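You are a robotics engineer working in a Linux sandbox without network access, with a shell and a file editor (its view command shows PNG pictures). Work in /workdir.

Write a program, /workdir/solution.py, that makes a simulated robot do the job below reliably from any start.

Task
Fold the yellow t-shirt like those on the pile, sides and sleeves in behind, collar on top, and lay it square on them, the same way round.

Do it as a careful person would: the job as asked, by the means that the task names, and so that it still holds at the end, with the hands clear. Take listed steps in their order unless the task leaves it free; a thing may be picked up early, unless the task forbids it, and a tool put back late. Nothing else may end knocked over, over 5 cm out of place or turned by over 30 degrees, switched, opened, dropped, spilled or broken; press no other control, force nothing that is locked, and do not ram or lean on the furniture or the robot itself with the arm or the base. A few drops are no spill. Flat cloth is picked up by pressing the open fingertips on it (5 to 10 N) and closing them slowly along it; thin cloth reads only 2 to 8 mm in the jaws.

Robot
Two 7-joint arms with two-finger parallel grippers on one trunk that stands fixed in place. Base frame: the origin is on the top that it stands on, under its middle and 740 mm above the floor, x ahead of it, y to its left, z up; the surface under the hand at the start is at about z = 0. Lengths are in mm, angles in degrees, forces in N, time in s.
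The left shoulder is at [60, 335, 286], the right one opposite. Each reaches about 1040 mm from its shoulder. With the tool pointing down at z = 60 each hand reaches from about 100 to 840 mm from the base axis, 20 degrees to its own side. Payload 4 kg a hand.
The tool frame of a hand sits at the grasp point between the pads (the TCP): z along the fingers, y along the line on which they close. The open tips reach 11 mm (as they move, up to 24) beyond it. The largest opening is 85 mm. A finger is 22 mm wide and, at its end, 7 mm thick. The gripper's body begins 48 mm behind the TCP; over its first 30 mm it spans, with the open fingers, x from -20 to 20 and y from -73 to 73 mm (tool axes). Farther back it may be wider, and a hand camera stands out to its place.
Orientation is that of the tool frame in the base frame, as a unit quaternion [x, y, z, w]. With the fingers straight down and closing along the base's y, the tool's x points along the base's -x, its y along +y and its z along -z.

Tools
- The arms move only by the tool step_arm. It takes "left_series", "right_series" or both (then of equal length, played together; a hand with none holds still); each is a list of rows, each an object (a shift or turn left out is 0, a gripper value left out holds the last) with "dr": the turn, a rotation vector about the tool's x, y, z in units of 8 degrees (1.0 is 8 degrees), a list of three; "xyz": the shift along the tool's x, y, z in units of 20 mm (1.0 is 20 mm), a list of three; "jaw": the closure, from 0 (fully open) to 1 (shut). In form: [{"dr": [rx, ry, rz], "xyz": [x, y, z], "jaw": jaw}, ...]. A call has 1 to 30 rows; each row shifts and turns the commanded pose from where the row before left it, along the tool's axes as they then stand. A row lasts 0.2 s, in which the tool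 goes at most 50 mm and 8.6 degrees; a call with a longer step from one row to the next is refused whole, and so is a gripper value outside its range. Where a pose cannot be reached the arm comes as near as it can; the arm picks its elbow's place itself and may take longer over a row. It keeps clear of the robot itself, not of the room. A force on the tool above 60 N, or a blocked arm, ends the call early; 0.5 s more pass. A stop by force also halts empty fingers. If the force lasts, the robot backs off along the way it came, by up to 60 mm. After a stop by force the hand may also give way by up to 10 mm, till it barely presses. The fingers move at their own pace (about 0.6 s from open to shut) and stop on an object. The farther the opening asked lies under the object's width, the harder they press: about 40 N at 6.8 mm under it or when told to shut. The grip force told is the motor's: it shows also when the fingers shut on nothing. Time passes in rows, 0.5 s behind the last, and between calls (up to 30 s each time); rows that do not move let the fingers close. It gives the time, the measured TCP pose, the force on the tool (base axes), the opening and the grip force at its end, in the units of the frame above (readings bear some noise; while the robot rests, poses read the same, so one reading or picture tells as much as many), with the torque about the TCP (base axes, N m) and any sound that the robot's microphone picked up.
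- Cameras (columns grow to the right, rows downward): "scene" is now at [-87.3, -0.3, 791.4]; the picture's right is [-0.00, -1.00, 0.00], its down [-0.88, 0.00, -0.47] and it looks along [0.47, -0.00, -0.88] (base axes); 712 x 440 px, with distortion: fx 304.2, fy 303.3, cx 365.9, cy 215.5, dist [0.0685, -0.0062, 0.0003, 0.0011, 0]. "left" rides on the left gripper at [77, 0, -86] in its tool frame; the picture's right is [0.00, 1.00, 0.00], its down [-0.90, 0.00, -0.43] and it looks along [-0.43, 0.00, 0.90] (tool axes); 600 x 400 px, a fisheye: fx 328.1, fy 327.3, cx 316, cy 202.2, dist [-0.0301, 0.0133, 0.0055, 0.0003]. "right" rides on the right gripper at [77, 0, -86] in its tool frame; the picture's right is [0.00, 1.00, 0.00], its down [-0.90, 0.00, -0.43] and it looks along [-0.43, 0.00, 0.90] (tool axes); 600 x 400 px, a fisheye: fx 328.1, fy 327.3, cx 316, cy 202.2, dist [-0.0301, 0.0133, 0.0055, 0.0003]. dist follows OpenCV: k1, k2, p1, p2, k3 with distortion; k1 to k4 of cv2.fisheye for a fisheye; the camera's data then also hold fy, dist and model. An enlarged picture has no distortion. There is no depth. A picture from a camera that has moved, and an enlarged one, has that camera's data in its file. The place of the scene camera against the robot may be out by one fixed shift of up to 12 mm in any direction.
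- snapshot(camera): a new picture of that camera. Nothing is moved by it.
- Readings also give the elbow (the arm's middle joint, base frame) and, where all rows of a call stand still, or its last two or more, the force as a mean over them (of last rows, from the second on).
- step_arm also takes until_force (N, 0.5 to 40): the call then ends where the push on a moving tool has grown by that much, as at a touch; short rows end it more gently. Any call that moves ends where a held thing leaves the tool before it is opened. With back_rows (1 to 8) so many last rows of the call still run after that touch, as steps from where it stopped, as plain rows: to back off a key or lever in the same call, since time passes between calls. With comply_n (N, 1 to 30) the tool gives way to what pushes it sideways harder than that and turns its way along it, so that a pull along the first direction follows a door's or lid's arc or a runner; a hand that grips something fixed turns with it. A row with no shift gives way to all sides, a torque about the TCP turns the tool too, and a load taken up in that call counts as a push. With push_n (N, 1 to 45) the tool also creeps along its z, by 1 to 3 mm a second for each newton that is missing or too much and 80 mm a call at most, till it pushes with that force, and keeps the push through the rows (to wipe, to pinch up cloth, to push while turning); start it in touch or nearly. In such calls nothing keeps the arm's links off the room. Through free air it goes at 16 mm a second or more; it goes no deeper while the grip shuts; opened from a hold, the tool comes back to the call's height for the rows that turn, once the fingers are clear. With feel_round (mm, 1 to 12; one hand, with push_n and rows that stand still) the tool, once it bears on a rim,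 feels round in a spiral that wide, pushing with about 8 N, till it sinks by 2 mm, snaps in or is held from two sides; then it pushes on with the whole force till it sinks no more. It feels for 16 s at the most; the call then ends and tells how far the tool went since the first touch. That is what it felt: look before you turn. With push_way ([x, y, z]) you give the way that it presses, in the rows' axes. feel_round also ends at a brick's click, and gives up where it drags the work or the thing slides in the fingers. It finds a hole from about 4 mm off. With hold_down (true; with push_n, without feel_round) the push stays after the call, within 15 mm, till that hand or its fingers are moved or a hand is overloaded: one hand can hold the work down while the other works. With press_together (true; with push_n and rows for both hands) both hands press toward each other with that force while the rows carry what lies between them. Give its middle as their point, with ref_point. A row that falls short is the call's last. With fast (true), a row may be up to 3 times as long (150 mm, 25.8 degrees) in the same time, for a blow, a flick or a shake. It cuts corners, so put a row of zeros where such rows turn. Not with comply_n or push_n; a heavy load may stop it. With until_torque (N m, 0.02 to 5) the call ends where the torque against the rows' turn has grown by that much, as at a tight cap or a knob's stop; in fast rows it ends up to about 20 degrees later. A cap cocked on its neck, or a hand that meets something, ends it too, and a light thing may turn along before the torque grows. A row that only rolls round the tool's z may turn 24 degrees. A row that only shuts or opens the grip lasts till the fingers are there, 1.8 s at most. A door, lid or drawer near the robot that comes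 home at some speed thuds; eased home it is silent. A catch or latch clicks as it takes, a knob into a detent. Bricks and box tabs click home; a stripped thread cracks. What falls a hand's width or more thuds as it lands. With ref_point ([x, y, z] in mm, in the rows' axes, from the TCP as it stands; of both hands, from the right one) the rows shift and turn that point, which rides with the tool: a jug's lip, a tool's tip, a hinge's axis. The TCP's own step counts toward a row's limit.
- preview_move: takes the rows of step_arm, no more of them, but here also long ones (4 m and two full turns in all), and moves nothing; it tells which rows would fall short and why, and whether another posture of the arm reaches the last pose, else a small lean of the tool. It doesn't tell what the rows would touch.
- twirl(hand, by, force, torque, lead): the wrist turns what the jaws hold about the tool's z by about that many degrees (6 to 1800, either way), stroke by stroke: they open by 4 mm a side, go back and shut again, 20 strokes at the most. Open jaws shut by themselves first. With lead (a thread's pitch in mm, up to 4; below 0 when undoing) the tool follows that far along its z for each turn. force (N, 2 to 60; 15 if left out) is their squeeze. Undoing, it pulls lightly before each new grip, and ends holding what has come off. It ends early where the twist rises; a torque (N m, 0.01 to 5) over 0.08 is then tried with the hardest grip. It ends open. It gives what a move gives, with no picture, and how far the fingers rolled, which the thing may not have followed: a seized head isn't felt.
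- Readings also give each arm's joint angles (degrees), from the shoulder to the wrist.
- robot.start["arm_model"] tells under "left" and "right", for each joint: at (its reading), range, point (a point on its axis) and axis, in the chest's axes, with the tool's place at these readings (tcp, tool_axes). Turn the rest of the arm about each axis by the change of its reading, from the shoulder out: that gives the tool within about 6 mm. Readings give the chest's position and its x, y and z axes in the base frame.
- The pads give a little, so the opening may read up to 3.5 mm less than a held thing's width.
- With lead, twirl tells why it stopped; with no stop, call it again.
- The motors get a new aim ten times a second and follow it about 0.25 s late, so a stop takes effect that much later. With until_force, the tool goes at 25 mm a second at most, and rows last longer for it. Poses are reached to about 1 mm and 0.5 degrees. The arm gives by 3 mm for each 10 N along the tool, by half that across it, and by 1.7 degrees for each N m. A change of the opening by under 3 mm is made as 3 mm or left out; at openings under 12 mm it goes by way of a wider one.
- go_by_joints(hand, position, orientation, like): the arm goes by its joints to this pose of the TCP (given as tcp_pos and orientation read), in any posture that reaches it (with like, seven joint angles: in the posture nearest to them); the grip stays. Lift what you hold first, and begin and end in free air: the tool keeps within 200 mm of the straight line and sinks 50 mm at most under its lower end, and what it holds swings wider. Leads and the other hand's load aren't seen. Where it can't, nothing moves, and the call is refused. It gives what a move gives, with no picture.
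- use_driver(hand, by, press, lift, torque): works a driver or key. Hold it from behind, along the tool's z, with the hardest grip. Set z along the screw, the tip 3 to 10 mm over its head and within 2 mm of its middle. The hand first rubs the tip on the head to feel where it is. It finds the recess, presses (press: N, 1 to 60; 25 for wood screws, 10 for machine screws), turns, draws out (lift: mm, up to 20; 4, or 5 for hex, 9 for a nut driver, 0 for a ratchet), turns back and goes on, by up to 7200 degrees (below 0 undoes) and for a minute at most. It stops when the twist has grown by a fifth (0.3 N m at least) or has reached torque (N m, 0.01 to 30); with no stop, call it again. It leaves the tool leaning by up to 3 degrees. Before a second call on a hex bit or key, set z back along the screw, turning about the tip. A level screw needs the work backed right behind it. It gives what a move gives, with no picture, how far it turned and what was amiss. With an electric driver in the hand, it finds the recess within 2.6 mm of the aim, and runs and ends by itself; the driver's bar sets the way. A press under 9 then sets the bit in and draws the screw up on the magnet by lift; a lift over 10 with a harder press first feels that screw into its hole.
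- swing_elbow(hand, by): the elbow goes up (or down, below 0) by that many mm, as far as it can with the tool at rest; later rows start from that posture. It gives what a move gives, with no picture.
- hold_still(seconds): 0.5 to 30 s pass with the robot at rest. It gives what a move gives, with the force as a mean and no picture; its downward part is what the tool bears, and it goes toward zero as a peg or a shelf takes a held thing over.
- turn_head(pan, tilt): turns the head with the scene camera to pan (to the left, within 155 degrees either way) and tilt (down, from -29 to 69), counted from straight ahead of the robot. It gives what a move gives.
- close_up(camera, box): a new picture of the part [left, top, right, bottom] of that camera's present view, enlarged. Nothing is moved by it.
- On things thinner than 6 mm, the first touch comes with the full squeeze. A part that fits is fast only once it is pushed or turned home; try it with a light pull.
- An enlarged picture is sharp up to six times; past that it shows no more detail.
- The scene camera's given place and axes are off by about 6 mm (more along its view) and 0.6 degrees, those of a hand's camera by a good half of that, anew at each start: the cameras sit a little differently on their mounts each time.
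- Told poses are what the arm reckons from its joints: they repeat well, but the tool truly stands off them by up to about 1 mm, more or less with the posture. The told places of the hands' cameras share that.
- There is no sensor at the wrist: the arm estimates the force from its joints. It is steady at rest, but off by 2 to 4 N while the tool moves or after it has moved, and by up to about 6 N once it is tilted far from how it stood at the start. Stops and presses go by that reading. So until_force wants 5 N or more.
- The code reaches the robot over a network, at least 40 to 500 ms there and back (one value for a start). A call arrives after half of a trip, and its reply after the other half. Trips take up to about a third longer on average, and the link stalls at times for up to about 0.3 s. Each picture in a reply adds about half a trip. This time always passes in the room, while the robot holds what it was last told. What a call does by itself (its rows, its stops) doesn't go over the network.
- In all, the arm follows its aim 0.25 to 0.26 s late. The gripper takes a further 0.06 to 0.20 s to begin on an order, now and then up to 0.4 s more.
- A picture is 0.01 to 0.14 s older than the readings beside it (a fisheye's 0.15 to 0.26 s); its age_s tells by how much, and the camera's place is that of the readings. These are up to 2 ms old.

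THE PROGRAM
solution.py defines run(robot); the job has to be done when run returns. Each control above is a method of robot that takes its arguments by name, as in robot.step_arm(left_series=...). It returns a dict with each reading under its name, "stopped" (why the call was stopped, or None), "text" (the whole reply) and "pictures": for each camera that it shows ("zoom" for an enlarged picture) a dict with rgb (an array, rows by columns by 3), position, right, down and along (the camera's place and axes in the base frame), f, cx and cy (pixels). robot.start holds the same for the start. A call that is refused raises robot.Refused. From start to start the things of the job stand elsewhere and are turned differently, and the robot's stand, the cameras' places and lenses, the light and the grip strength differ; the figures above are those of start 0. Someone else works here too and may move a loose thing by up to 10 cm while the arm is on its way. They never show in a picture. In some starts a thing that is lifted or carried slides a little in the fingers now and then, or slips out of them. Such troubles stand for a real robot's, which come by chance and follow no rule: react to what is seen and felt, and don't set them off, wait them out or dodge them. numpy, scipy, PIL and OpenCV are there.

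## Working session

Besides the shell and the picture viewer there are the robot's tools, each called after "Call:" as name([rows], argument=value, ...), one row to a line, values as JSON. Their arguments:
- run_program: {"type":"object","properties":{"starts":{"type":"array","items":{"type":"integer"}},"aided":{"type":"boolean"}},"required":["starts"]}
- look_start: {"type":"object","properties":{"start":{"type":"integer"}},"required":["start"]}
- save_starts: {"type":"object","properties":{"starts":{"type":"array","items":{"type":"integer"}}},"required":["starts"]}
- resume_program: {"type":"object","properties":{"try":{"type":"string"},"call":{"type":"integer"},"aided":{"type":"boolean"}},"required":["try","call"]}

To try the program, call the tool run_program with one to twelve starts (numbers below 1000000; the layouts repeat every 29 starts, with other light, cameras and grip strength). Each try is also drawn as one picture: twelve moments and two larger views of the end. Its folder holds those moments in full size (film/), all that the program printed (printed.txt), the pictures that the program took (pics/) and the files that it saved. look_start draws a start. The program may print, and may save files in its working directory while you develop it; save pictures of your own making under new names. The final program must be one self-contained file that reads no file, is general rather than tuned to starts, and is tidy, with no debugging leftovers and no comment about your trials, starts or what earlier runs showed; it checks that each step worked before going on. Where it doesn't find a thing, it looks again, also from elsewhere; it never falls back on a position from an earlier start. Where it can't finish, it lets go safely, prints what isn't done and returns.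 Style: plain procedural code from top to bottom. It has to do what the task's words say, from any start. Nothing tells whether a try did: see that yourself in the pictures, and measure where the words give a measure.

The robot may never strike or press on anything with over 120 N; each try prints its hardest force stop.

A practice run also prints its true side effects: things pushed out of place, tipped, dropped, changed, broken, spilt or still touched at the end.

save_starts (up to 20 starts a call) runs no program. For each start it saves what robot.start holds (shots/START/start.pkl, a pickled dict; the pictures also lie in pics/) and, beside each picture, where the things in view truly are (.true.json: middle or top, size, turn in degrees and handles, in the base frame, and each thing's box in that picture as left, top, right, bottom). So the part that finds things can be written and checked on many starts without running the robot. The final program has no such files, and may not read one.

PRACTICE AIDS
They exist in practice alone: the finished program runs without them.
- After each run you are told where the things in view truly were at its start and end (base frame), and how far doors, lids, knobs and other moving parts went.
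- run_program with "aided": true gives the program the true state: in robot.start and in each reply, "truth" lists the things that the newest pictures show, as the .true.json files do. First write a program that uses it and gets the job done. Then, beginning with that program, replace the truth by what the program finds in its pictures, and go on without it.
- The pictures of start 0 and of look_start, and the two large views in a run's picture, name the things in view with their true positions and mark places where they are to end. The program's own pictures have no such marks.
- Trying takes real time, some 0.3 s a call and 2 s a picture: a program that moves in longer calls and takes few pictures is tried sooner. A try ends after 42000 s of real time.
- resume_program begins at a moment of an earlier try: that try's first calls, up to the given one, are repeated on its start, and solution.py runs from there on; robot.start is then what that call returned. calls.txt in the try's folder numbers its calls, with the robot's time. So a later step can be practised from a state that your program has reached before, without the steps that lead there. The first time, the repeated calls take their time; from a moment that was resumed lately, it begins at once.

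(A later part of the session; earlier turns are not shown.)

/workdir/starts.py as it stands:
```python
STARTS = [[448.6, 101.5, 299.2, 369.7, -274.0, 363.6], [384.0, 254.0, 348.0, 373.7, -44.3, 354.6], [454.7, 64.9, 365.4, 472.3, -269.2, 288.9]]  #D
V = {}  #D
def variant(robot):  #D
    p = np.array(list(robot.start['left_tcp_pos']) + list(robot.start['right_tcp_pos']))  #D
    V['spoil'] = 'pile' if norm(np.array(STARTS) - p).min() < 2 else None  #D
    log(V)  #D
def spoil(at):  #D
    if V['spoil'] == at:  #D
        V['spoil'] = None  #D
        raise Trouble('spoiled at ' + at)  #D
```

View /workdir/v/a.jpg

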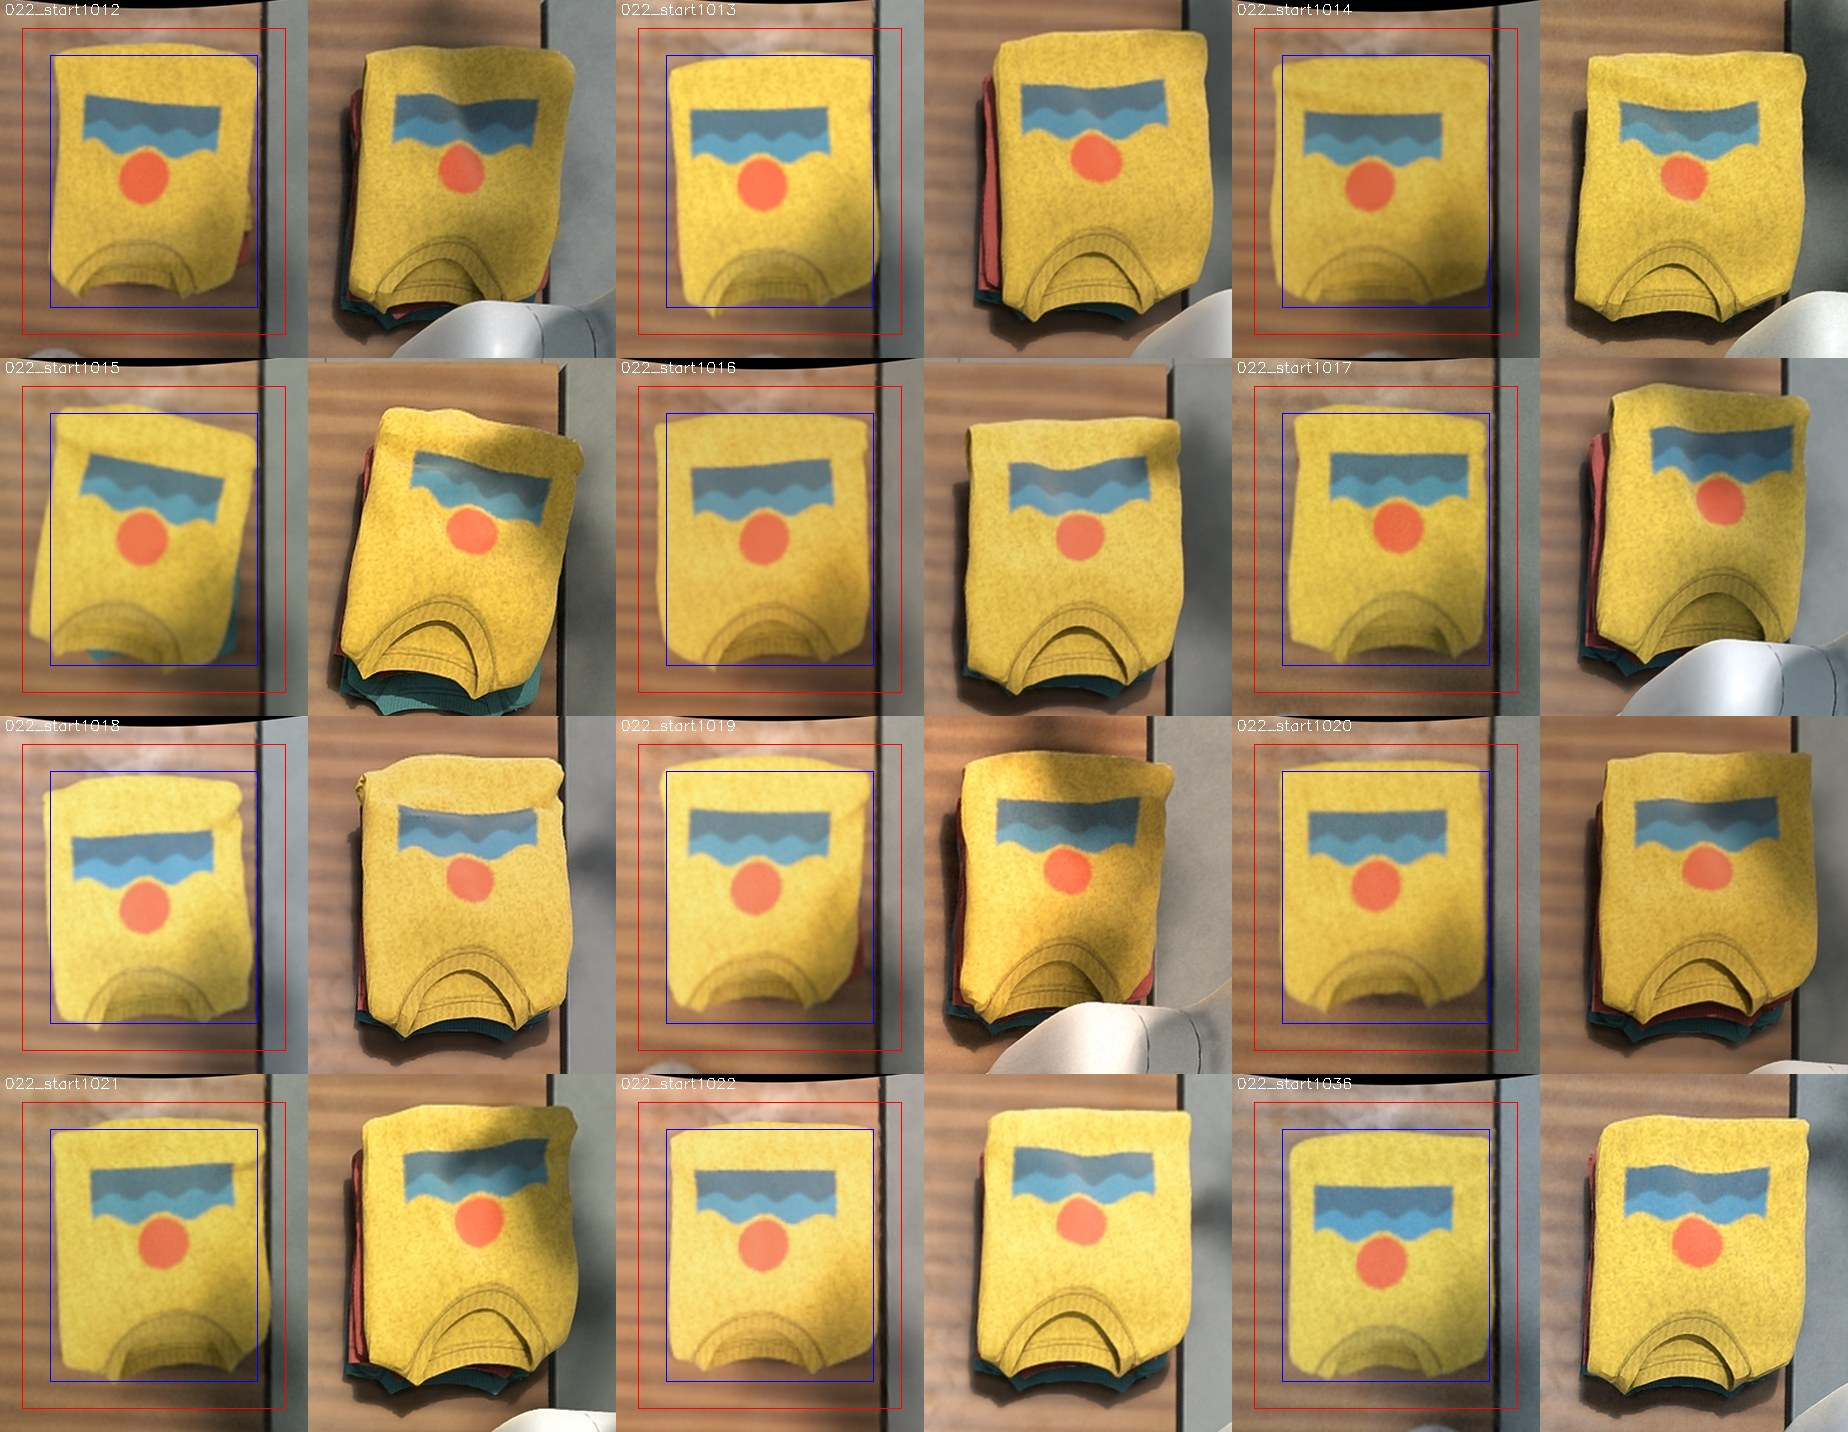

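```bash
cd /workdir; ls; wc -l motion.py sight.py steps.py starts.py; cat steps.py
```

```text
base.py
base_009.py
base_old.py
cols.npy
crop.py
ends.py
exp.py
exp_009.py
exp_old.py
fake.py
fake2.py
fin.py
flats.pkl
folds.py
hang.py
last.py
lg.sh
mk.sh
mont.py
motion.py
old010
old011
old012
old014
old020
pics
prev.py
res.pkl
rowsof.py
runs
seq.py
shots
sight.py
sol014.py
solution.py
start0
starts.py
steps.py
t1.py
t10.py
t11.py
t12.py
t13.py
t14.py
t15.py
t16.py
t17.py
t18.py
t19.py
t2.py
t20.py
t21.py
t3.py
t4.py
t5.py
t6.py
t7.py
t8.py
t9.py
tools.py
ups.py
v
vis.py
  298 motion.py
  279 sight.py
  448 steps.py
   10 starts.py
 1035 total


# ---------------------------------------------------------------- looking

HEAD_POSES = ((0, 52), (-25, 52), (25, 52), (0, 66), (-45, 60))


def snapshot(camera):
    return S['robot'].snapshot(camera=camera)['pictures'][camera]


def shift():
    """What the hands' cameras have found the scene camera to be off by."""
    return np.median(S['shifts'], 0) if S['shifts'] else np.zeros(2)


def corrected(p):
    return {**p, 'position': p['position'] + np.r_[shift(), 0], 'shift': shift()}


def views():
    """Scene pictures: straight ahead first, then from other poses of the head."""
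    for pan, tilt in HEAD_POSES:
        if S['head'] != (pan, tilt):
            log('  head', pan, tilt)  #D
            call('turn_head', pan=pan, tilt=tilt)
            S['head'] = pan, tilt
        p = snapshot('scene')
        if 'edge seen' not in S:
            S['edge seen'] = table_edge(p)
        S['edge'] = S['edge seen'] + shift()[0]
        yield corrected(p)


def note_pile(p):
    """Keeps the pile's place and size up to date, and tells whether this picture bears them out."""
    pts = pile_points(p)
    pile = find_pile(pts)
    log('  pile', pile)  #D
    if pile:
        S['pile sizes'].append([pile['width'], pile['length']])
        width, length = np.median(S['pile sizes'], 0)
        if max(abs(pile['width'] - width), abs(pile['length'] - length)) < 8:
            S['pile'] = {**pile, 'width': width, 'length': length}
            return True
    return 'pile' in S and in_place(S['pile'], pts)


def look_for_pile():
    if not any(note_pile(p) for p in views()):
        raise Trouble('the pile is not to be seen')
    return S['pile']


def look(z):
    """The shirt at the level z, from an enlarged scene picture."""
    for p in views():
        pts = see_shirt(p, z)['points']
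        if np.sum(pts[:, 0] < S['edge'] - 4) < 8000:
            continue
        middle, half = (pts.min(0) + pts.max(0)) / 2, np.maximum(np.ptp(pts, axis=0) / 2 + 40, [270, 350])
        uv = project(p, [[*(middle + half * [a, b]), 0] for a in (-1, 1) for b in (-1, 1)])
        box = np.r_[np.maximum(uv.min(0), 0), np.minimum(uv.max(0), np.array(p['rgb'].shape[1::-1]) - 1)]
        S['picture'] = corrected(S['robot'].close_up(camera='scene', box=box.astype(int).tolist())['pictures']['zoom'])
        shirt = see_shirt(S['picture'], z)
        if len(shirt['points']) > len(pts) / 2:
            return shirt
    raise Trouble('the yellow shirt is not to be seen on the table')


def measure(z, span, width, folded, limit=17):
    """Looks at the shirt and checks that it has this width and that nothing sticks out at its folded sides."""
    pts = look(z)['points']
    f = frame(pts, S['flat']['axis'], span)
    uv = local(f, pts)
    bulge = max([np.percentile(side * uv[:, 0], 99.95) - f['width'] / 2 for side in folded], default=0)
    log('measure', f, 'wanted', round(width), 'bulge', round(bulge), [(np.percentile(uv[abs(uv[:, 1] - v) < 5, 0], [0.5, 99.5]).round().tolist() if np.sum(abs(uv[:, 1] - v) < 5) > 50 else None) for v in (20, 60, 120, 200, 280, 350)])  #D
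    if abs(f['width'] - width) > 22 or bulge > (limit if fussy() else 22):
        raise Trouble('the last fold does not lie as it should')
    return f, uv


def sag():
    """How far the edge of the hanging shirt sags between the hands."""
    left, right = S['left'], S['right']
    ys, zs = np.arange(left[1] + 120, right[1] - 120, -2.), np.arange(left[2] + 40, 0, -2.)
    cloth = largest(is_yellow(colours(snapshot('scene'), left[0], ys, zs[:, None])))
    return 2.0 * np.argmax(cloth[:, 85:-85], axis=0).max(initial=0) - 40


def fit_on_pile(shirt):
    """By how much the shirt's collar end lies to the side of the pile's, and whether a good part of the pile lies bare."""
    aside = border(local(S['pile'], shirt['points']), 0, 0.78 * S['pile']['length']).mean()
    return aside, largest(pile_colour(top_view(S['picture'], PILE_TOP)), 35).any()


# ---------------------------------------------------------------- taking hold and letting go

def pinch(plan, gap, inward=None, level=4.0, slope=0):
    """Presses the open fingertips on the cloth and closes them along it; with inward, the finger on that side stays put.
    Gives how far each hand found the cloth from where the scene camera showed it."""
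    low, ground, found = {}, {}, {}
    fingertips = [[x, y, tip_reach(gap)] for x in (-11, 11) for y in (-gap / 2, gap / 2)]
    for h in HANDS:
        a = low[h] = plan[h].copy()
        a[:2] += 6 * np.clip(a[4:] / 5, -1, 1) * abs(unit(a[4:]))
        if inward:
            a[4:] += slope * inward[h]
        a[:2] -= 20 * tool_axis(a)[:2]
        feet = rotation(a).apply(fingertips)
        ground[h] = PILE_TOP * over_pile(a[:2] + feet[:, :2]).any()
        a[2] = ground[h] + 0.8 - feet[:, 2].min()
    travel({h: a + 80 * UP for h, a in low.items()}, gap)
    for h in HANDS:
        raise_elbow(h)
    if has_moved(snapshot('scene')):
        raise Missed('the shirt has been moved')
    for h in HANDS:
        found[h], agreement = register(snapshot(h), plan[h][:2], ground[h] + level)
        log('  register', h, found[h], round(float(agreement), 2), ground[h])  #D
        if agreement < 0.55 or abs(found[h]).max() > 40:
            raise Missed('the shirt is not where it was seen')
        if agreement > 0.96 and norm(found[h]) < 25:
            S['shifts'].append(S['picture']['shift'] + found[h])
        low[h][:2] += found[h]
    move({h: [a + 20 * UP, a + 7 * UP, a] for h, a in low.items()})
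    show('pressed')  #D
    # The tips reach further as they close, so the hand rises to keep their push even.
    paths, gaps = {}, np.linspace(gap, 0, 5)[1:]
    for h, a in low.items():
        ease = np.clip((S['last'][h + '_wrist_force'][2] - 8) * 0.3, -1.5, 10)
        rise = [max(tip_reach(g), tip_reach(gaps[0]) + 1.05 * i) - tip_reach(gap) + ease for i, g in enumerate(gaps)]
        rise += [rise[-1] + z for z in (1.05, 2.1, 9)]
        way = np.r_[inward[h] * (gap / 2 - 2), 0, 0, 0, 0] if inward else np.zeros(6)
        paths[h] = [a + z * UP + way * min(1, (i + 1) / 4) for i, z in enumerate(rise)]
    play(paths, dict(enumerate(gaps)))
    show('pinched')  #D
    if not all(holds(h) for h in HANDS):
        raise Missed('the fingers did not catch the cloth')
    return found


def carry(goals, step=48.0):
    move(goals, step=step)
    if not all(holds(h) for h in HANDS):
        raise Trouble('the cloth has slipped out of a hand')


def release(way, gap, hands=HANDS):
    """Opens the jaws, draws them off the cloth by way and parks the hands."""
    def place(h, stage):
        out, up, upright = stage
        return tips(S[h]) + np.r_[np.multiply(way, out), min(up, max(30, 230 - S[h][2]))], S[h][3], S[h][4:] * (1 - upright)

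    stages = [(0, 1.1, 0), (0, 2.2, 0), (.4, 3.3, 0), (.8, 6, 0), (1, 25, 0), (1, 125, .4)]
    move(course(hands, place, stages), gap, strict=False)
    park(hands)
    show('clear')  #D


def work_place(span=300, side=1):
    """y at which cloth of this width is laid out: clear of the pile, with its edge on this side in reach of both hands."""
    return max(S['pile']['origin'][1] + max(360, 145 + span / 2), side * min(10, 160 - span / 2))


def let_go():
    """After a failed step: lays what is still held down in the middle of the table and parks the hands."""
    for h in HANDS:
        sync(h)
    held = [h for h in HANDS if holds(h) and S[h][2] > 70]
    free = [h for h in HANDS if h not in held]
    if free:
        release([0, 0], 50, free)
    if held:
        middle, z = np.mean([S[h][:2] for h in held], 0), max(330, *(S[h][2] for h in held))
        y = work_place()
        stages = [(*middle, z), (440, y, z), (360, y, 200), (200, y, 50)]
        move(course(held, lambda h, p: (p + np.r_[S[h][:2] - middle, 0], S[h][3], np.zeros(2)), stages), strict=False)
        release([0, 0], 50, held)


# ---------------------------------------------------------------- spreading the shirt out

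def corner_pairs(shirt, hem):
    """The pairs of corners that the shirt may be held by, as (kind, left hand's, right hand's, cost). The hem is the best."""
    pts = shirt['points']
    hull = cv2.convexHull(pts[pts[:, 0] < S['edge'] - 4].astype(np.float32))[:, 0].astype(float)
    a, b = hull[list(np.unravel_index(np.argmax(norm(hull[:, None] - hull)), (len(hull),) * 2))]
    c = hull[np.argmax(abs((hull - a) @ left_of(b - a)))]
    pairs = [('ends', *ends[::order], cost) for *ends, cost in ((a, b, 400), (a, c, 700), (b, c, 700)) for order in (1, -1)]
    if hem:
        way = unit(hem[1] - hem[0])
        row = [farthest(hull, left_of(way) - way), *hem, farthest(hull, left_of(way) + way)][::-1 if face_up(shirt) else 1]
        pairs += [('hem on the right', *row[:2], 260), ('hem on the left', *row[2:], 110)]
        if 0.81 < norm(hem[1] - hem[0]) / (2 * BODY[0, 0]) < 1.1:
            pairs.append(('hem', *row[1:3], 0))
    return [pair for pair in pairs if norm(pair[1] - pair[2]) > 100]


def plan_hold(pts, kind, a, b):
    """Plans a pinch of corner a by the left hand and of corner b by the right.
    The hem is pinched across the side seams, any other corner from both its edges."""
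    way, turn = unit(b - a), wrap(90 - bearing(a - b))
    camera, grips = S['picture']['position'], {}
    inward = {h: SIDE[h] * way for h in HANDS} if kind == 'hem' else None
    for h, corner in zip(HANDS, (a, b)):
        if inward:
            spot, across, then = corner + 14 * (inward[h] + left_of(way)), bearing(left_of(way)), turn
        else:
            into = unit(pts[norm(pts - corner) < 45].mean(0) - corner)
            spot, across, then = corner + 16 * into, bearing(into), turn + wrap(-90 * SIDE[h] - bearing(into) - turn)
        raised = spot + (camera[:2] - spot) * PILE_TOP / camera[2]
        grips[h] = raised if over_pile(raised) else spot, across, then
    plan, cost = plan_pinch(grips, 10 if inward else 40)
    overhang = max(0, max(plan[h][0] for h in HANDS) - S['edge'] + 18)
    crossed_arms = max(0, abs(turn) - 105)
    cost += 0.3 * abs(turn) + 15 * crossed_arms + 30 * overhang
    return cost, plan, {h: plan[h][3] + grips[h][2] for h in HANDS}, inward


def spread_out(kind, yaws):
    """Lifts the shirt, lets it hang beyond the table's far edge and draws it back over that edge.
    Held by one side, the hem's hand lags and the shirt drifts away from the hem, which else would flap under.
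    Gives where the held corners and the middle of the hem are laid down."""
    left, right = tips(S['left'])[:2], tips(S['right'])[:2]
    start, edge = 90 + wrap(bearing(left - right) - 90), S['edge']
    side = {'hem on the left': 1, 'hem on the right': -1}.get(kind, 0)
    slack, splay = (9, 0) if kind == 'hem' else (20, 35) if side else (25, 35)
    span = norm(left - right) + slack
    y = work_place(span, side or 1)
    drift = max(90 * side, work_place(span) - y)

    def rising(h, z, k):
        middle = (left + right) / 2 * (1 - k) + np.array([470, y + drift]) * k
        p = middle + SIDE[h] * heading(start + (90 - start) * k) * (norm(left - right) * (1 - k) + span * k) / 2
        return aim(h, [*p, z], S[h][3] * (1 - k) + yaws[h] * k, S[h][4:] * (1 - k))

    def level(h, x, z, lag, done):
        p = np.array([x, y + SIDE[h] * span / 2 + drift * (1 - done), z]) + np.multiply(lag, side == SIDE[h])
        return aim(h, p, yaws[h] + done * splay * SIDE[h])

    carry({h: [rising(h, z, k) for z, k in ((106, 0), (266, .33), (386, .67), (456, 1))] for h in HANDS})
    show('lifted')  #D
    if kind == 'hem': spoil('hang')  #D
    if kind == 'ends' and span < 400:
        span += np.clip(sag() - 15, 0, 40)
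    clear_of_shoulder = 135 + np.clip(y + span / 2 - 235, 0, 70) - 55 * (side > 0)
    x, behind = max(120, clear_of_shoulder, edge - 390), (55, 0, 0)
    stages = [(edge + 70, 436, (0, 0, -75), 0), (edge + 50, 136, (15, 0, -70), 0), (edge - 80, 60, behind, .3),
              (x + 28, 50, behind, 1), (x, 14, behind, 1)]
    carry({h: [level(h, *stage) for stage in stages] for h in HANDS})
    show('laid')  #D
    corners = np.array([tips(S[h])[:2] for h in HANDS])
    release([-10, 0], 50)
    return corners, None if kind == 'ends' else corners.mean(0) + [160 * abs(side), side * (span / 2 + 30)]


def unfold():
    """Takes the shirt by two corners and spreads it, by better corners each time, till it lies flat."""
    if 'pile' not in S:
        look_for_pile()
    expected = None
    while True:
        note_pile(next(views()))
        shirt = look(4)
        hem, rolled = find_hem(shirt, expected)
        S['flat'] = lies_flat(shirt, hem)
        if S['flat']:
            return
        options = []
        for kind, a, b, cost in corner_pairs(shirt, hem):
            effort, *hold = plan_hold(shirt['points'], kind, a, b)
            again = all(norm(S['corners'] - corner).min() < 70 for corner in (a, b))
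            in_vain = kind == 'hem' if rolled and fussy() else again
            log('  option', kind, a, b, round(cost + effort), again, in_vain)  #D
            options.append((cost + effort + 500 * in_vain, kind, np.array([a, b]), *hold))
        if not options or S['holds left'] == 0:
            raise Trouble('the shirt does not come to lie flat')
        _, kind, S['corners'], plan, yaws, inward = min(options, key=lambda option: option[0])
        log('chosen', kind.replace('hem on the ', 'side_'), plan, yaws)  #D
        S['holds left'] -= 1
        pinch(plan, 40 if inward else 50, inward)
        S['corners'], expected = spread_out(kind, yaws)


# ---------------------------------------------------------------- folding and stacking

def pinch_edge(f, spots, inward, gap, slack, level=4.0, slope=0):
    """Pinches an edge of the shirt at these spots in its own axes, with the jaws closing toward inward."""
    plan, cost = plan_pinch({h: (world(f, spots[h]), bearing(left_of(inward)), 0) for h in HANDS}, slack)
    log('edge', spots, plan, round(cost))  #D
    if cost > 400:
        raise Trouble('the shirt lies out of easy reach')
    return pinch(plan, gap, {h: inward for h in HANDS}, level, slope)


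def turn_over(travels, inward, leans, level, stretch=0):
    """Carries the held edge over in a low arc, each hand by its own distance; stretch keeps it taut on the way."""
    apart = stretch * unit(S['left'][:2] - S['right'][:2])

    def place(h, k):
        arc = 1 - abs(2 * k - 1) ** 1.6
        p = tips(S[h])[:2] + inward * travels[h] * k + SIDE[h] * apart * arc
        return np.r_[p, level + 0.4 * (travels[h] + 10) * arc], S[h][3], S[h][4:] * (1 - k) - inward * leans[h] * k

    carry(course(HANDS, place, np.linspace(.1, 1, 10)))
    show('over')  #D


def fold_side(side):
    """Folds the left (1) or, after it, the right (-1) side with its sleeve onto the back.
    The creases lie evenly about the collar and draw in toward the hem, which is to end up hidden."""
    flat, width, taper, gap = S['flat'], S['pile']['width'], 10, 30
    f, uv = measure(6, 200, flat['width'], []) if side > 0 else measure(6, 200, (flat['width'] + width - taper) / 2, [1])
    uv = uv[world(f, uv)[:, 0] < S['edge'] - 25] * [side, 1]
    far, near = HANDS[::side]
    inward = -side * left_of(f['axis'])
    shoulder = uv[(uv[:, 1] > 270) & (uv[:, 1] < 380)]
    sleeve = shoulder[np.argmax(shoulder[:, 0] - 0.15 * abs(shoulder[:, 1] - 345))]
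    above_hem = border(uv, 1, f['width'] / 2 - 22, 6)[0] + 45
    across = border(uv, 0, above_hem)
    if side > 0:
        creases = {far: flat['collar aside'] + width / 2, near: across.mean() + width / 2 - taper}
    else:
        creases = {far: border(uv, 0, 320, 30)[0] + width + 3, near: across[0] + width - 2 * taper + 1}
    edge = {far: sleeve, near: np.array([across[1], above_hem])}
    found = pinch_edge(f, {h: (edge[h] - [gap / 2 - 5, 0]) * [side, 1] for h in HANDS}, inward, gap, 15)
    travels = {h: 2 * (world(f, [side * creases[h], 0]) + found[h] - tips(S[h])[:2]) @ inward - 10 for h in HANDS}
    turn_over(travels, inward, {far: 35, near: 0}, 14, 5)
    release(30 * inward, 30)


def end_spots(uv, from_side, from_end):
    """Where the hands take the near end of the folded strip."""
    across = dict(zip(HANDS[::-1], border(uv, 0, from_side + 7) + [from_side, -from_side]))
    return {h: (u, border(uv, 1, u)[0] + from_end) for h, u in across.items()}


def fold_up():
    """Lays the hem onto the shoulders. The bend is set short of the pile's length, since lifting it rolls it toward the hem."""
    f, uv = measure(8, 360, S['pile']['width'] - 7, [1, -1], 15)
    spoil('strip')  #D
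    spots, bend = end_spots(uv, 20, 14), S['flat']['length'] - S['pile']['length'] + 10
    found = pinch_edge(f, spots, f['axis'], 40, 15, 9, 4)
    travels = {h: 2 * (bend - local(f, tips(S[h])[:2] - found[h])[1]) - 50 for h in HANDS}
    turn_over(travels, f['axis'], {h: 35 for h in HANDS}, 22)
    uv = local(f, look(10)['points'])
    pull = {h: np.clip(2 * (bend - border(uv, 1, spots[h][0])[0]) - 6, -5, 60) for h in HANDS}
    log('bend', bend, pull)  #D
    carry(course(HANDS, lambda h, k: (tips(S[h]) + np.r_[k * pull[h] * f['axis'], 0], S[h][3], S[h][4:]), (.5, 1)))
    release(30 * f['axis'], 30)


def way_onto_pile(pile, aside):
    """Goals that lower the hanging shirt onto the pile's collar end, so far aside, and lay it out toward the folded end."""
    apart = tips(S['left'])[:2] - tips(S['right'])[:2]
    hang, turn = pile['length'] - 25, wrap(bearing(-pile['axis']) + 90 - bearing(apart))
    if abs(turn) > 60:
        raise Trouble("the hands cannot turn the shirt the pile's way round")

    def place(h, stage):
        v, z, lean, k = stage
        at = {g: np.r_[world(pile, [k * aside - SIDE[g] * norm(apart) / 2, v]), PILE_TOP + z] for g in HANDS}
        lean = pile['axis'] * lean
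        if h == 'right':
            # The cloth hangs straight if this hand leans against the lean that the other needs for its reach.
            lean[1] += min(20, lean[1] - aim('left', at['left'], 0, lean)[5])
        return at[h], S[h][3] + turn, lean

    return course(HANDS, place, [(hang + 45, hang + 52, 22, 1), (hang + 45, hang + 27, 22, 1), (hang + 30, hang + 2, 22, 1),
                                 (50, 47, 34, .2), (20, 24, 40, 0)])


def stack():
    """Takes the folded shirt by its bend and lays it on the pile, which turns it collar up."""
    f, uv = measure(14, 160, look_for_pile()['width'] + 3, [1, -1], 9)
    if not -55 < f['length'] - S['pile']['length'] < 35:
        raise Trouble('the hem does not lie on the shoulders')
    pinch_edge(f, end_spots(uv, 26, 12), f['axis'], 36, 10, 14, 10)
    hang = S['pile']['length'] - 25
    carry(course(HANDS, lambda h, s: (np.r_[tips(S[h])[:2] + s[0] * f['axis'], s[1]], S[h][3], S[h][4:] / 2),
                 [(0.3 * hang, 0.6 * hang), (0.4 * hang, hang + 90)]))
    show('up')  #D
    spoil('up')  #D
    lifted, aside = {h: S[h] for h in HANDS}, 0
    for tries_left in (2, 1, 0):
        pile = look_for_pile()
        goals = way_onto_pile(pile, aside)
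        carry({h: g[:1] for h, g in goals.items()}, 35)
        show('across')  #D
        carry({h: g[1:] for h, g in goals.items()}, 30)
        show('stacked')  #D
        off, bare = fit_on_pile(look(PILE_TOP + 18))
        log('fit', off, bare)  #D
        if (abs(off) < 18 and not bare) or tries_left == 0:
            break
        aside = np.clip(aside - off, -35, 35)
        carry({h: g[-2::-1] + [lifted[h]] for h, g in goals.items()}, 30)
    release(-45 * pile['axis'], 34)


def check_pile():
    """Checks that the shirt lies face up and square on the pile."""
    pile, shirt = S['pile'], look(PILE_TOP + 18)
    aside, bare = fit_on_pile(shirt)
    u, v = local(pile, shirt['points']).T
    folded_end = local(pile, see_shirt(S['picture'], PILE_TOP + 35)['points'])[:, 1].min()
    beyond = np.array([-u.min() - pile['width'] / 2, u.max() - pile['width'] / 2, -folded_end, v.max() - pile['length']])
    log('final', aside, bare, beyond, face_up(shirt))  #D
    move({'right': [aim('right', [*world(pile, [0, 100]), 346], 0)]}, 85); snapshot('right'); park(['right'])  #D
    spoil('pile')  #D
    if bare or not face_up(shirt) or abs(aside) > 25 or abs(beyond).max() > 33:
        raise Trouble('the shirt does not lie neatly on the pile')


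STEPS = (('spreading the shirt out', unfold),
         ('folding its left side in', lambda: fold_side(1)),
         ('folding its right side in', lambda: fold_side(-1)),
         ('folding its hem up', fold_up),
         ('laying it on the pile', stack),
         ('confirming that it lies neatly there', check_pile))


def run(robot):
    S.clear()
    S.update({'robot': robot, 'last': robot.start, 'head': None, 'shifts': [], 'pile sizes': [],
              'corners': np.zeros((1, 2)), 'holds left': 24})
    S['t0'] = time.time(); variant(robot)  #D
    for h in HANDS:
        sync(h)
    park(HANDS)
    done = 0
    for _ in range(9):
        try:
            while done < len(STEPS):
                STEPS[done][1]()
                done += 1
            print('Done: the yellow shirt lies folded on the pile, collar up.')
            return
        except Trouble as trouble:
            print(f'Trouble in {STEPS[done][0]}: {trouble}')
            log('TROUBLE', trouble); show('end'); snapshot('scene')  #D
            let_go()
            if not isinstance(trouble, Missed):
                if S['holds left'] < 3:
                    break
                done = 0
    print('Not done: ' + ', '.join(name for name, _ in STEPS[done:]) + '.')
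```

```bash
cd /workdir; cat motion.py
```

```text
"""Folds the yellow t-shirt and lays it on the pile.

The shirt is spread out face down by holding it up by two corners, by better ones each time. Both sides are folded onto
its back and the hem onto the shoulders. Lifted by that bend and laid out on the pile, it comes to lie collar up.
Lengths are in mm and angles in degrees, in the robot's base frame.
"""
import time  #D
import cv2
import numpy as np
from scipy.spatial.transform import Rotation as Rot

S = {}  # The robot, its last reply, each hand's aim and what has been seen so far.
HANDS = ('left', 'right')
SIDE = {'left': 1, 'right': -1}


class Trouble(Exception):
    """A step did not work."""


class Missed(Trouble):
    """The cloth was not picked up, so that the same step may be tried again."""


def log(*a):  #D
    with open('log.txt', 'a') as f, np.printoptions(precision=1, suppress=True, linewidth=200):  #D
        print(*a, file=f)  #D
def show(tag):  #D
    r = S['last']  #D
    log(f"[{tag}] t={r['t']} real={time.time()-S['t0']:.0f} stop={(r['stopped'] or '')[:60]}")  #D
    for h in HANDS:  #D
        log('    ', h, S[h].round().astype(int).tolist(), 'F', r[h + '_wrist_force'], 'gap', r[h + '_finger_gap'], 'elb', np.round(r[h + '_elbow']).astype(int).tolist(), 'J', np.round(r[h + '_joint angles']).astype(int).tolist())  #D
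# ---------------------------------------------------------------- geometry

def norm(v):
    return np.linalg.norm(v, axis=-1)


def unit(v):
    v = np.asarray(v, float)
    return v / np.maximum(norm(v), 1e-9)[..., None]


def wrap(angle):
    return (angle + 180) % 360 - 180


def bearing(v):
    return np.degrees(np.arctan2(v[1], v[0]))


def heading(angle):
    return np.stack([np.cos(np.radians(angle)), np.sin(np.radians(angle))], -1)


def left_of(v):
    return np.array([-v[1], v[0]])


# ---------------------------------------------------------------- the arms
# An aim is [x, y, z, yaw, lean_x, lean_y]: yaw is the bearing of the hand camera's side, the lean swings the tips that way.

UP = np.array([0, 0, 1, 0, 0, 0.0])
SHOULDER = {h: np.array([60, 335 * SIDE[h], 286.0]) for h in HANDS}
UPPER_ARM, FOREARM, HAND, TIP = 421.0, 314.0, 310.0, 24.0
# Balls (x, y, z, radius) in the tool's axes that enclose fingers, knuckles, palm, camera and wrist.
HAND_BALLS = np.array([[0, 18, 0, 22], [0, -18, 0, 22], [0, 46, -62, 24], [0, -46, -62, 24], [0, 0, -110, 45],
                       [68, 0, -90, 28], [0, 0, -170, 46], [0, 0, -240, 48], [0, 0, -HAND, 54.0]])
RADII = np.r_[HAND_BALLS[:, 3], [50] * 4, [30] * 3]
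# The robot's mast and arm bases: (x, y, radius).
POSTS = np.array([[0, 0, 55], [60, 335, 60], [60, -335, 60.0]])


def rotation(aims):
    a = np.radians(aims)
    zero = 0 * a[..., 0]
    lean = Rot.from_rotvec(np.stack([a[..., 5], -a[..., 4], zero], -1))
    return lean * Rot.from_rotvec(np.stack([zero, zero, a[..., 3] + np.pi], -1)) * Rot.from_quat([0, 1, 0, 0])


def tool_axis(aims):
    tilt = np.radians(norm(aims[..., 4:]))[..., None]
    return np.concatenate([unit(aims[..., 4:]) * np.sin(tilt), -np.cos(tilt)], -1)


def tips(a):
    return a[:3] + TIP * tool_axis(a)


def tip_reach(gap):
    """How far the fingertips reach beyond the TCP at this opening."""
    return TIP - 57.15 * (1 - np.sqrt(1 - (gap / 114.3 - 0.0924) ** 2))


def arm(hand, aims):
    """Tool axis, wrist and elbow (held high), the last two counted from the shoulder."""
    axis = tool_axis(aims)
    wrist = aims[:, :3] - HAND * axis - SHOULDER[hand]
    d, way = norm(wrist)[:, None], unit(wrist)
    along = np.clip((UPPER_ARM ** 2 - FOREARM ** 2 + d ** 2) / (2 * d), -UPPER_ARM, UPPER_ARM)
    return axis, wrist, way * along + unit([0, 0, 1.0] - way * way[:, 2:]) * np.sqrt(UPPER_ARM ** 2 - along ** 2)


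def strain(hand, aims):
    """By how much each aim lies outside what the arm reaches with ease."""
    axis, wrist, elbow = arm(hand, aims)
    bend = np.degrees(np.arccos(np.clip(np.sum((wrist - elbow) * axis, axis=1) / FOREARM, -1, 1)))
    d = norm(wrist)
    ahead = np.clip(-SIDE[hand] * wrist[:, 1] - 215, 65, 110)
    over = [272 - d, d - 690, 4 * (bend - 105), ahead - wrist[:, 0], (wrist[:, 1] - 5) * (hand == 'left')]
    return np.maximum(0, over).sum(0)


def balls(hand, aims):
    """The middles of the balls that stand for hand, forearm and upper arm at each aim."""
    c = aims[:, None, :3] + HAND_BALLS[:, :3] @ rotation(aims).as_matrix().transpose(0, 2, 1)
    _, wrist, elbow = arm(hand, aims)
    forearm = c[:, -1:] + (elbow - wrist)[:, None] * np.linspace(.25, 1, 4)[:, None]
    return np.concatenate([c, forearm, SHOULDER[hand] + elbow[:, None] * np.linspace(.15, .65, 3)[:, None]], 1)


def room(a, b):
    """Free space between two arms' balls."""
    return (norm(a[..., :, None, :] - b[..., None, :, :]) - RADII[:, None] - RADII).min((-1, -2))


def post_room(c):
    """Free space between a hand's balls and the robot's mast and arm bases."""
    return (norm(c[:, :9, None, :2] - POSTS[:, :2]) - RADII[:9, None] - POSTS[:, 2]).min((1, 2))


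def path_room(paths):
    """The least free space between the arms along these rows of aims."""
    return room(*(balls(h, np.array(paths.get(h, [S[h]]))) for h in HANDS)).min()


def aim(hand, point, yaw, lean=(0, 0)):
    """The aim with the fingertips at this point that leans as nearly as asked as the arm's reach allows."""
    g = np.arange(-70, 71, 2.0)
    extra = np.stack(np.meshgrid(g, g), -1).reshape(-1, 2)
    aims = np.tile(np.array([*point, yaw, *lean], float), (len(extra), 1))
    aims[:, 4:] += extra
    aims[:, :3] -= TIP * tool_axis(aims)
    return aims[np.argmin(norm(extra) + 2 * strain(hand, aims))]


def course(hands, place, stages):
    """Goals for place(hand, stage) = (fingertips, yaw, lean); the hands lean apart where they would come too close."""
    goals = {h: [] for h in hands}
    for stage in stages:
        wish = {h: place(h, stage) for h in hands}
        middle = np.mean([w[0][:2] for w in wish.values()], 0)
        for apart in range(0, 31, 3):
            aims = {h: aim(h, p, yaw, lean + apart * unit(middle - p[:2])) for h, (p, yaw, lean) in wish.items()}
            if len(aims) == 1 or path_room({h: [a] for h, a in aims.items()}) > 20:
                break
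        for h in hands:
            goals[h].append(aims[h])
    return goals


def rows_needed(a, b, step):
    turns = rotation(np.linspace(a, b, 9))
    turn = 8 * np.degrees((turns[:-1].inv() * turns[1:]).magnitude().max())
    return int(np.ceil(max(1, norm(b[:3] - a[:3]) / step, turn / 8.2)))


def line(goals, step=48.0):
    """Rows of aims that lead each hand through its goals."""
    rows = {h: [S[h]] for h in goals}
    for stage in zip(*goals.values()):
        n = max(rows_needed(rows[h][-1], goal, step) for h, goal in zip(goals, stage))
        for h, goal in zip(goals, stage):
            rows[h] += list(np.linspace(rows[h][-1], goal, n + 1)[1:])
    return {h: r[1:] for h, r in rows.items()}


def plan_pinch(grips, slack):
    """For grips[hand] = (spot, bearing across the jaws' line, turn that follows): the hands' aims and how awkward they are."""
    options = []
    for h in HANDS:
        spot, across, then = grips[h]
        grid = np.meshgrid(np.arange(-3, 4), np.linspace(-slack, slack, 9), np.arange(-45, 46, 5.0))
        half_turns, off, lean = (g.ravel() for g in grid)
        yaw, middle = across + 180 * half_turns + off, -40 * SIDE[h]
        aims = np.column_stack([np.tile([*spot, 25], (len(yaw), 1)), yaw, heading(across + off) * lean[:, None]])
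        cost = abs(off) + 0.5 * abs(lean) + 0.025 * lean ** 2 + 0.12 * abs(yaw - S[h][3])
        cost += 2 * strain(h, aims) + 2 * strain(h, aims + 80 * UP)
        cost += 3 * np.maximum(0, np.maximum(abs(yaw - middle), abs(yaw + then - middle)) - 135)
        cost += 0.25 * np.maximum(0, SIDE[h] * (yaw + then)) + 4 * np.maximum(0, 10 - post_room(balls(h, aims)))
        best = np.argsort(cost)[:250]
        options.append((aims[best], cost[best], balls(h, aims[best] + 50 * UP)))
    (right, right_cost, right_balls), plan, least = options[1], None, np.inf
    for left, left_cost, left_balls in zip(*options[0]):
        if left_cost + right_cost[0] >= least:
            break
        cost = left_cost + right_cost + 6 * np.maximum(0, 25 - room(left_balls, right_balls))
        if cost.min() < least:
            plan, least = {'left': left, 'right': right[np.argmin(cost)]}, cost.min()
    return plan, least


def call(name, **arguments):
    try:
        S['last'] = getattr(S['robot'], name)(**arguments)
    except S['robot'].Refused as refusal:
        raise Trouble(f'{name} was refused: {refusal}')
    return S['last']


def pose(hand):
    return np.array(S['last'][hand + '_tcp_pos'], float), Rot.from_quat(S['last'][hand + '_orientation'])


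def holds(hand):
    return 1.0 < S['last'][hand + '_finger_gap'] < 25


def sync(hand):
    """Takes the hand's measured pose as its aim."""
    p, r = pose(hand)
    z = r.apply([0, 0, 1.0])
    lean = unit(z[:2]) * np.degrees(np.arccos(np.clip(-z[2], -1, 1)))
    yaw = bearing((Rot.from_rotvec(np.radians([lean[1], -lean[0], 0])).inv() * r).apply([1.0, 0, 0]))
    was = S[hand][3] if hand in S else 0
    S[hand] = np.array([*p, wrap(yaw - was) + was, *lean])


def play(paths, gaps, strict=True):
    """Runs rows of aims; gaps gives the jaws' opening from a row on."""
    if path_room(paths) < 10: log('  TIGHT', round(path_room(paths)))  #D
    for h in paths:  #D
        if strain(h, np.array(paths[h])).max() > 15: log('  STRAIN', h, strain(h, np.array(paths[h])).max().round())  #D
        if post_room(balls(h, np.array(paths[h]))).min() < 0: log('  POST', h, post_room(balls(h, np.array(paths[h]))).min().round())  #D
    for first in range(0, len(next(iter(paths.values()))), 30):
        series = {}
        for h in paths:
            rows = series[h + '_series'] = []
            for k, a in enumerate(paths[h][first:first + 30], first):
                back = rotation(S[h]).inv()
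                rows.append({'xyz': (back.apply(a[:3] - S[h][:3]) / 20).tolist(),
                             'dr': (np.degrees((back * rotation(a)).as_rotvec()) / 8).tolist()})
                if k in gaps:
                    rows[-1]['jaw'] = float(np.clip(1 - gaps[k] / 85, 0, 1))
                S[h] = a.copy()
        stopped = call('step_arm', **series)['stopped']
        short = max(norm(pose(h)[0] - S[h][:3]) for h in paths)
        askew = max(np.degrees((pose(h)[1].inv() * rotation(S[h])).magnitude()) for h in paths)
        if stopped or short > 8 or askew > 4:
            log('  OFF', round(short), round(askew), stopped, S['last']['text'][:400].replace('\n', ' | '))  #D
            for h in paths:
                sync(h)
            if strict and (stopped or short > 25):
                raise Trouble(stopped or 'a hand fell short of its aim')
            if stopped:
                return


def move(goals, gap=None, step=48.0, strict=True):
    play(line(goals, step), {} if gap is None else {0: gap}, strict)


def travel(goals, gap):
    """Both hands go together where they stay clear of each other, else one after the other."""
    paths = line({h: [a] for h, a in goals.items()})
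    if path_room(paths) < 10:
        first = max(HANDS, key=lambda h: min(path_room({h: paths[h]}), path_room({**paths, h: [goals[h]]})))
        move({first: [goals[first]]}, gap)
    move({h: [a] for h, a in goals.items()}, gap)


def raise_elbow(hand):
    low = arm(hand, S[hand][None])[2][0, 2] + SHOULDER[hand][2] - S['last'][hand + '_elbow'][2]
    if low > 18:
        log('  elbow', hand, S['last'][hand + '_elbow'], round(low))  #D
        try:
            call('swing_elbow', hand=hand, by=float(low))
        except Trouble:
            sync(hand)


def park(hands):
    """Takes the empty hands out of the scene camera's view, the freer one first, each arm in its usual posture."""
    goals = {h: aim(h, [470, 270 if h == 'left' else -400, 236], 0) for h in hands}
    for h in sorted(hands, key=lambda h: (S[h][2] < 120, -path_room(line({h: [goals[h]]})))):
        if S[h][2] < 120:
            log('  RAISE', h)  #D
            move({h: [aim(h, [*tips(S[h])[:2], 140], S[h][3], S[h][4:] / 2)]}, 50, strict=False)
        try:
            call('go_by_joints', hand=h, position=goals[h][:3].tolist(), orientation=rotation(goals[h]).as_quat().tolist(),
                 like=[5, 10, 0, 105, 0, 60, 0])
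            if S['last']['stopped'] or norm(pose(h)[0] - goals[h][:3]) > 5: log('  PARK OFF', h, S['last']['text'][:300])  #D
            S[h] = goals[h]
            sync(h)
        except Trouble:
            log('  PARK REFUSED', h)  #D
            move({h: [aim(h, [max(S[h][0], 430), S[h][1], 180], S[h][3]), goals[h]]}, strict=False)
            raise_elbow(h)
```

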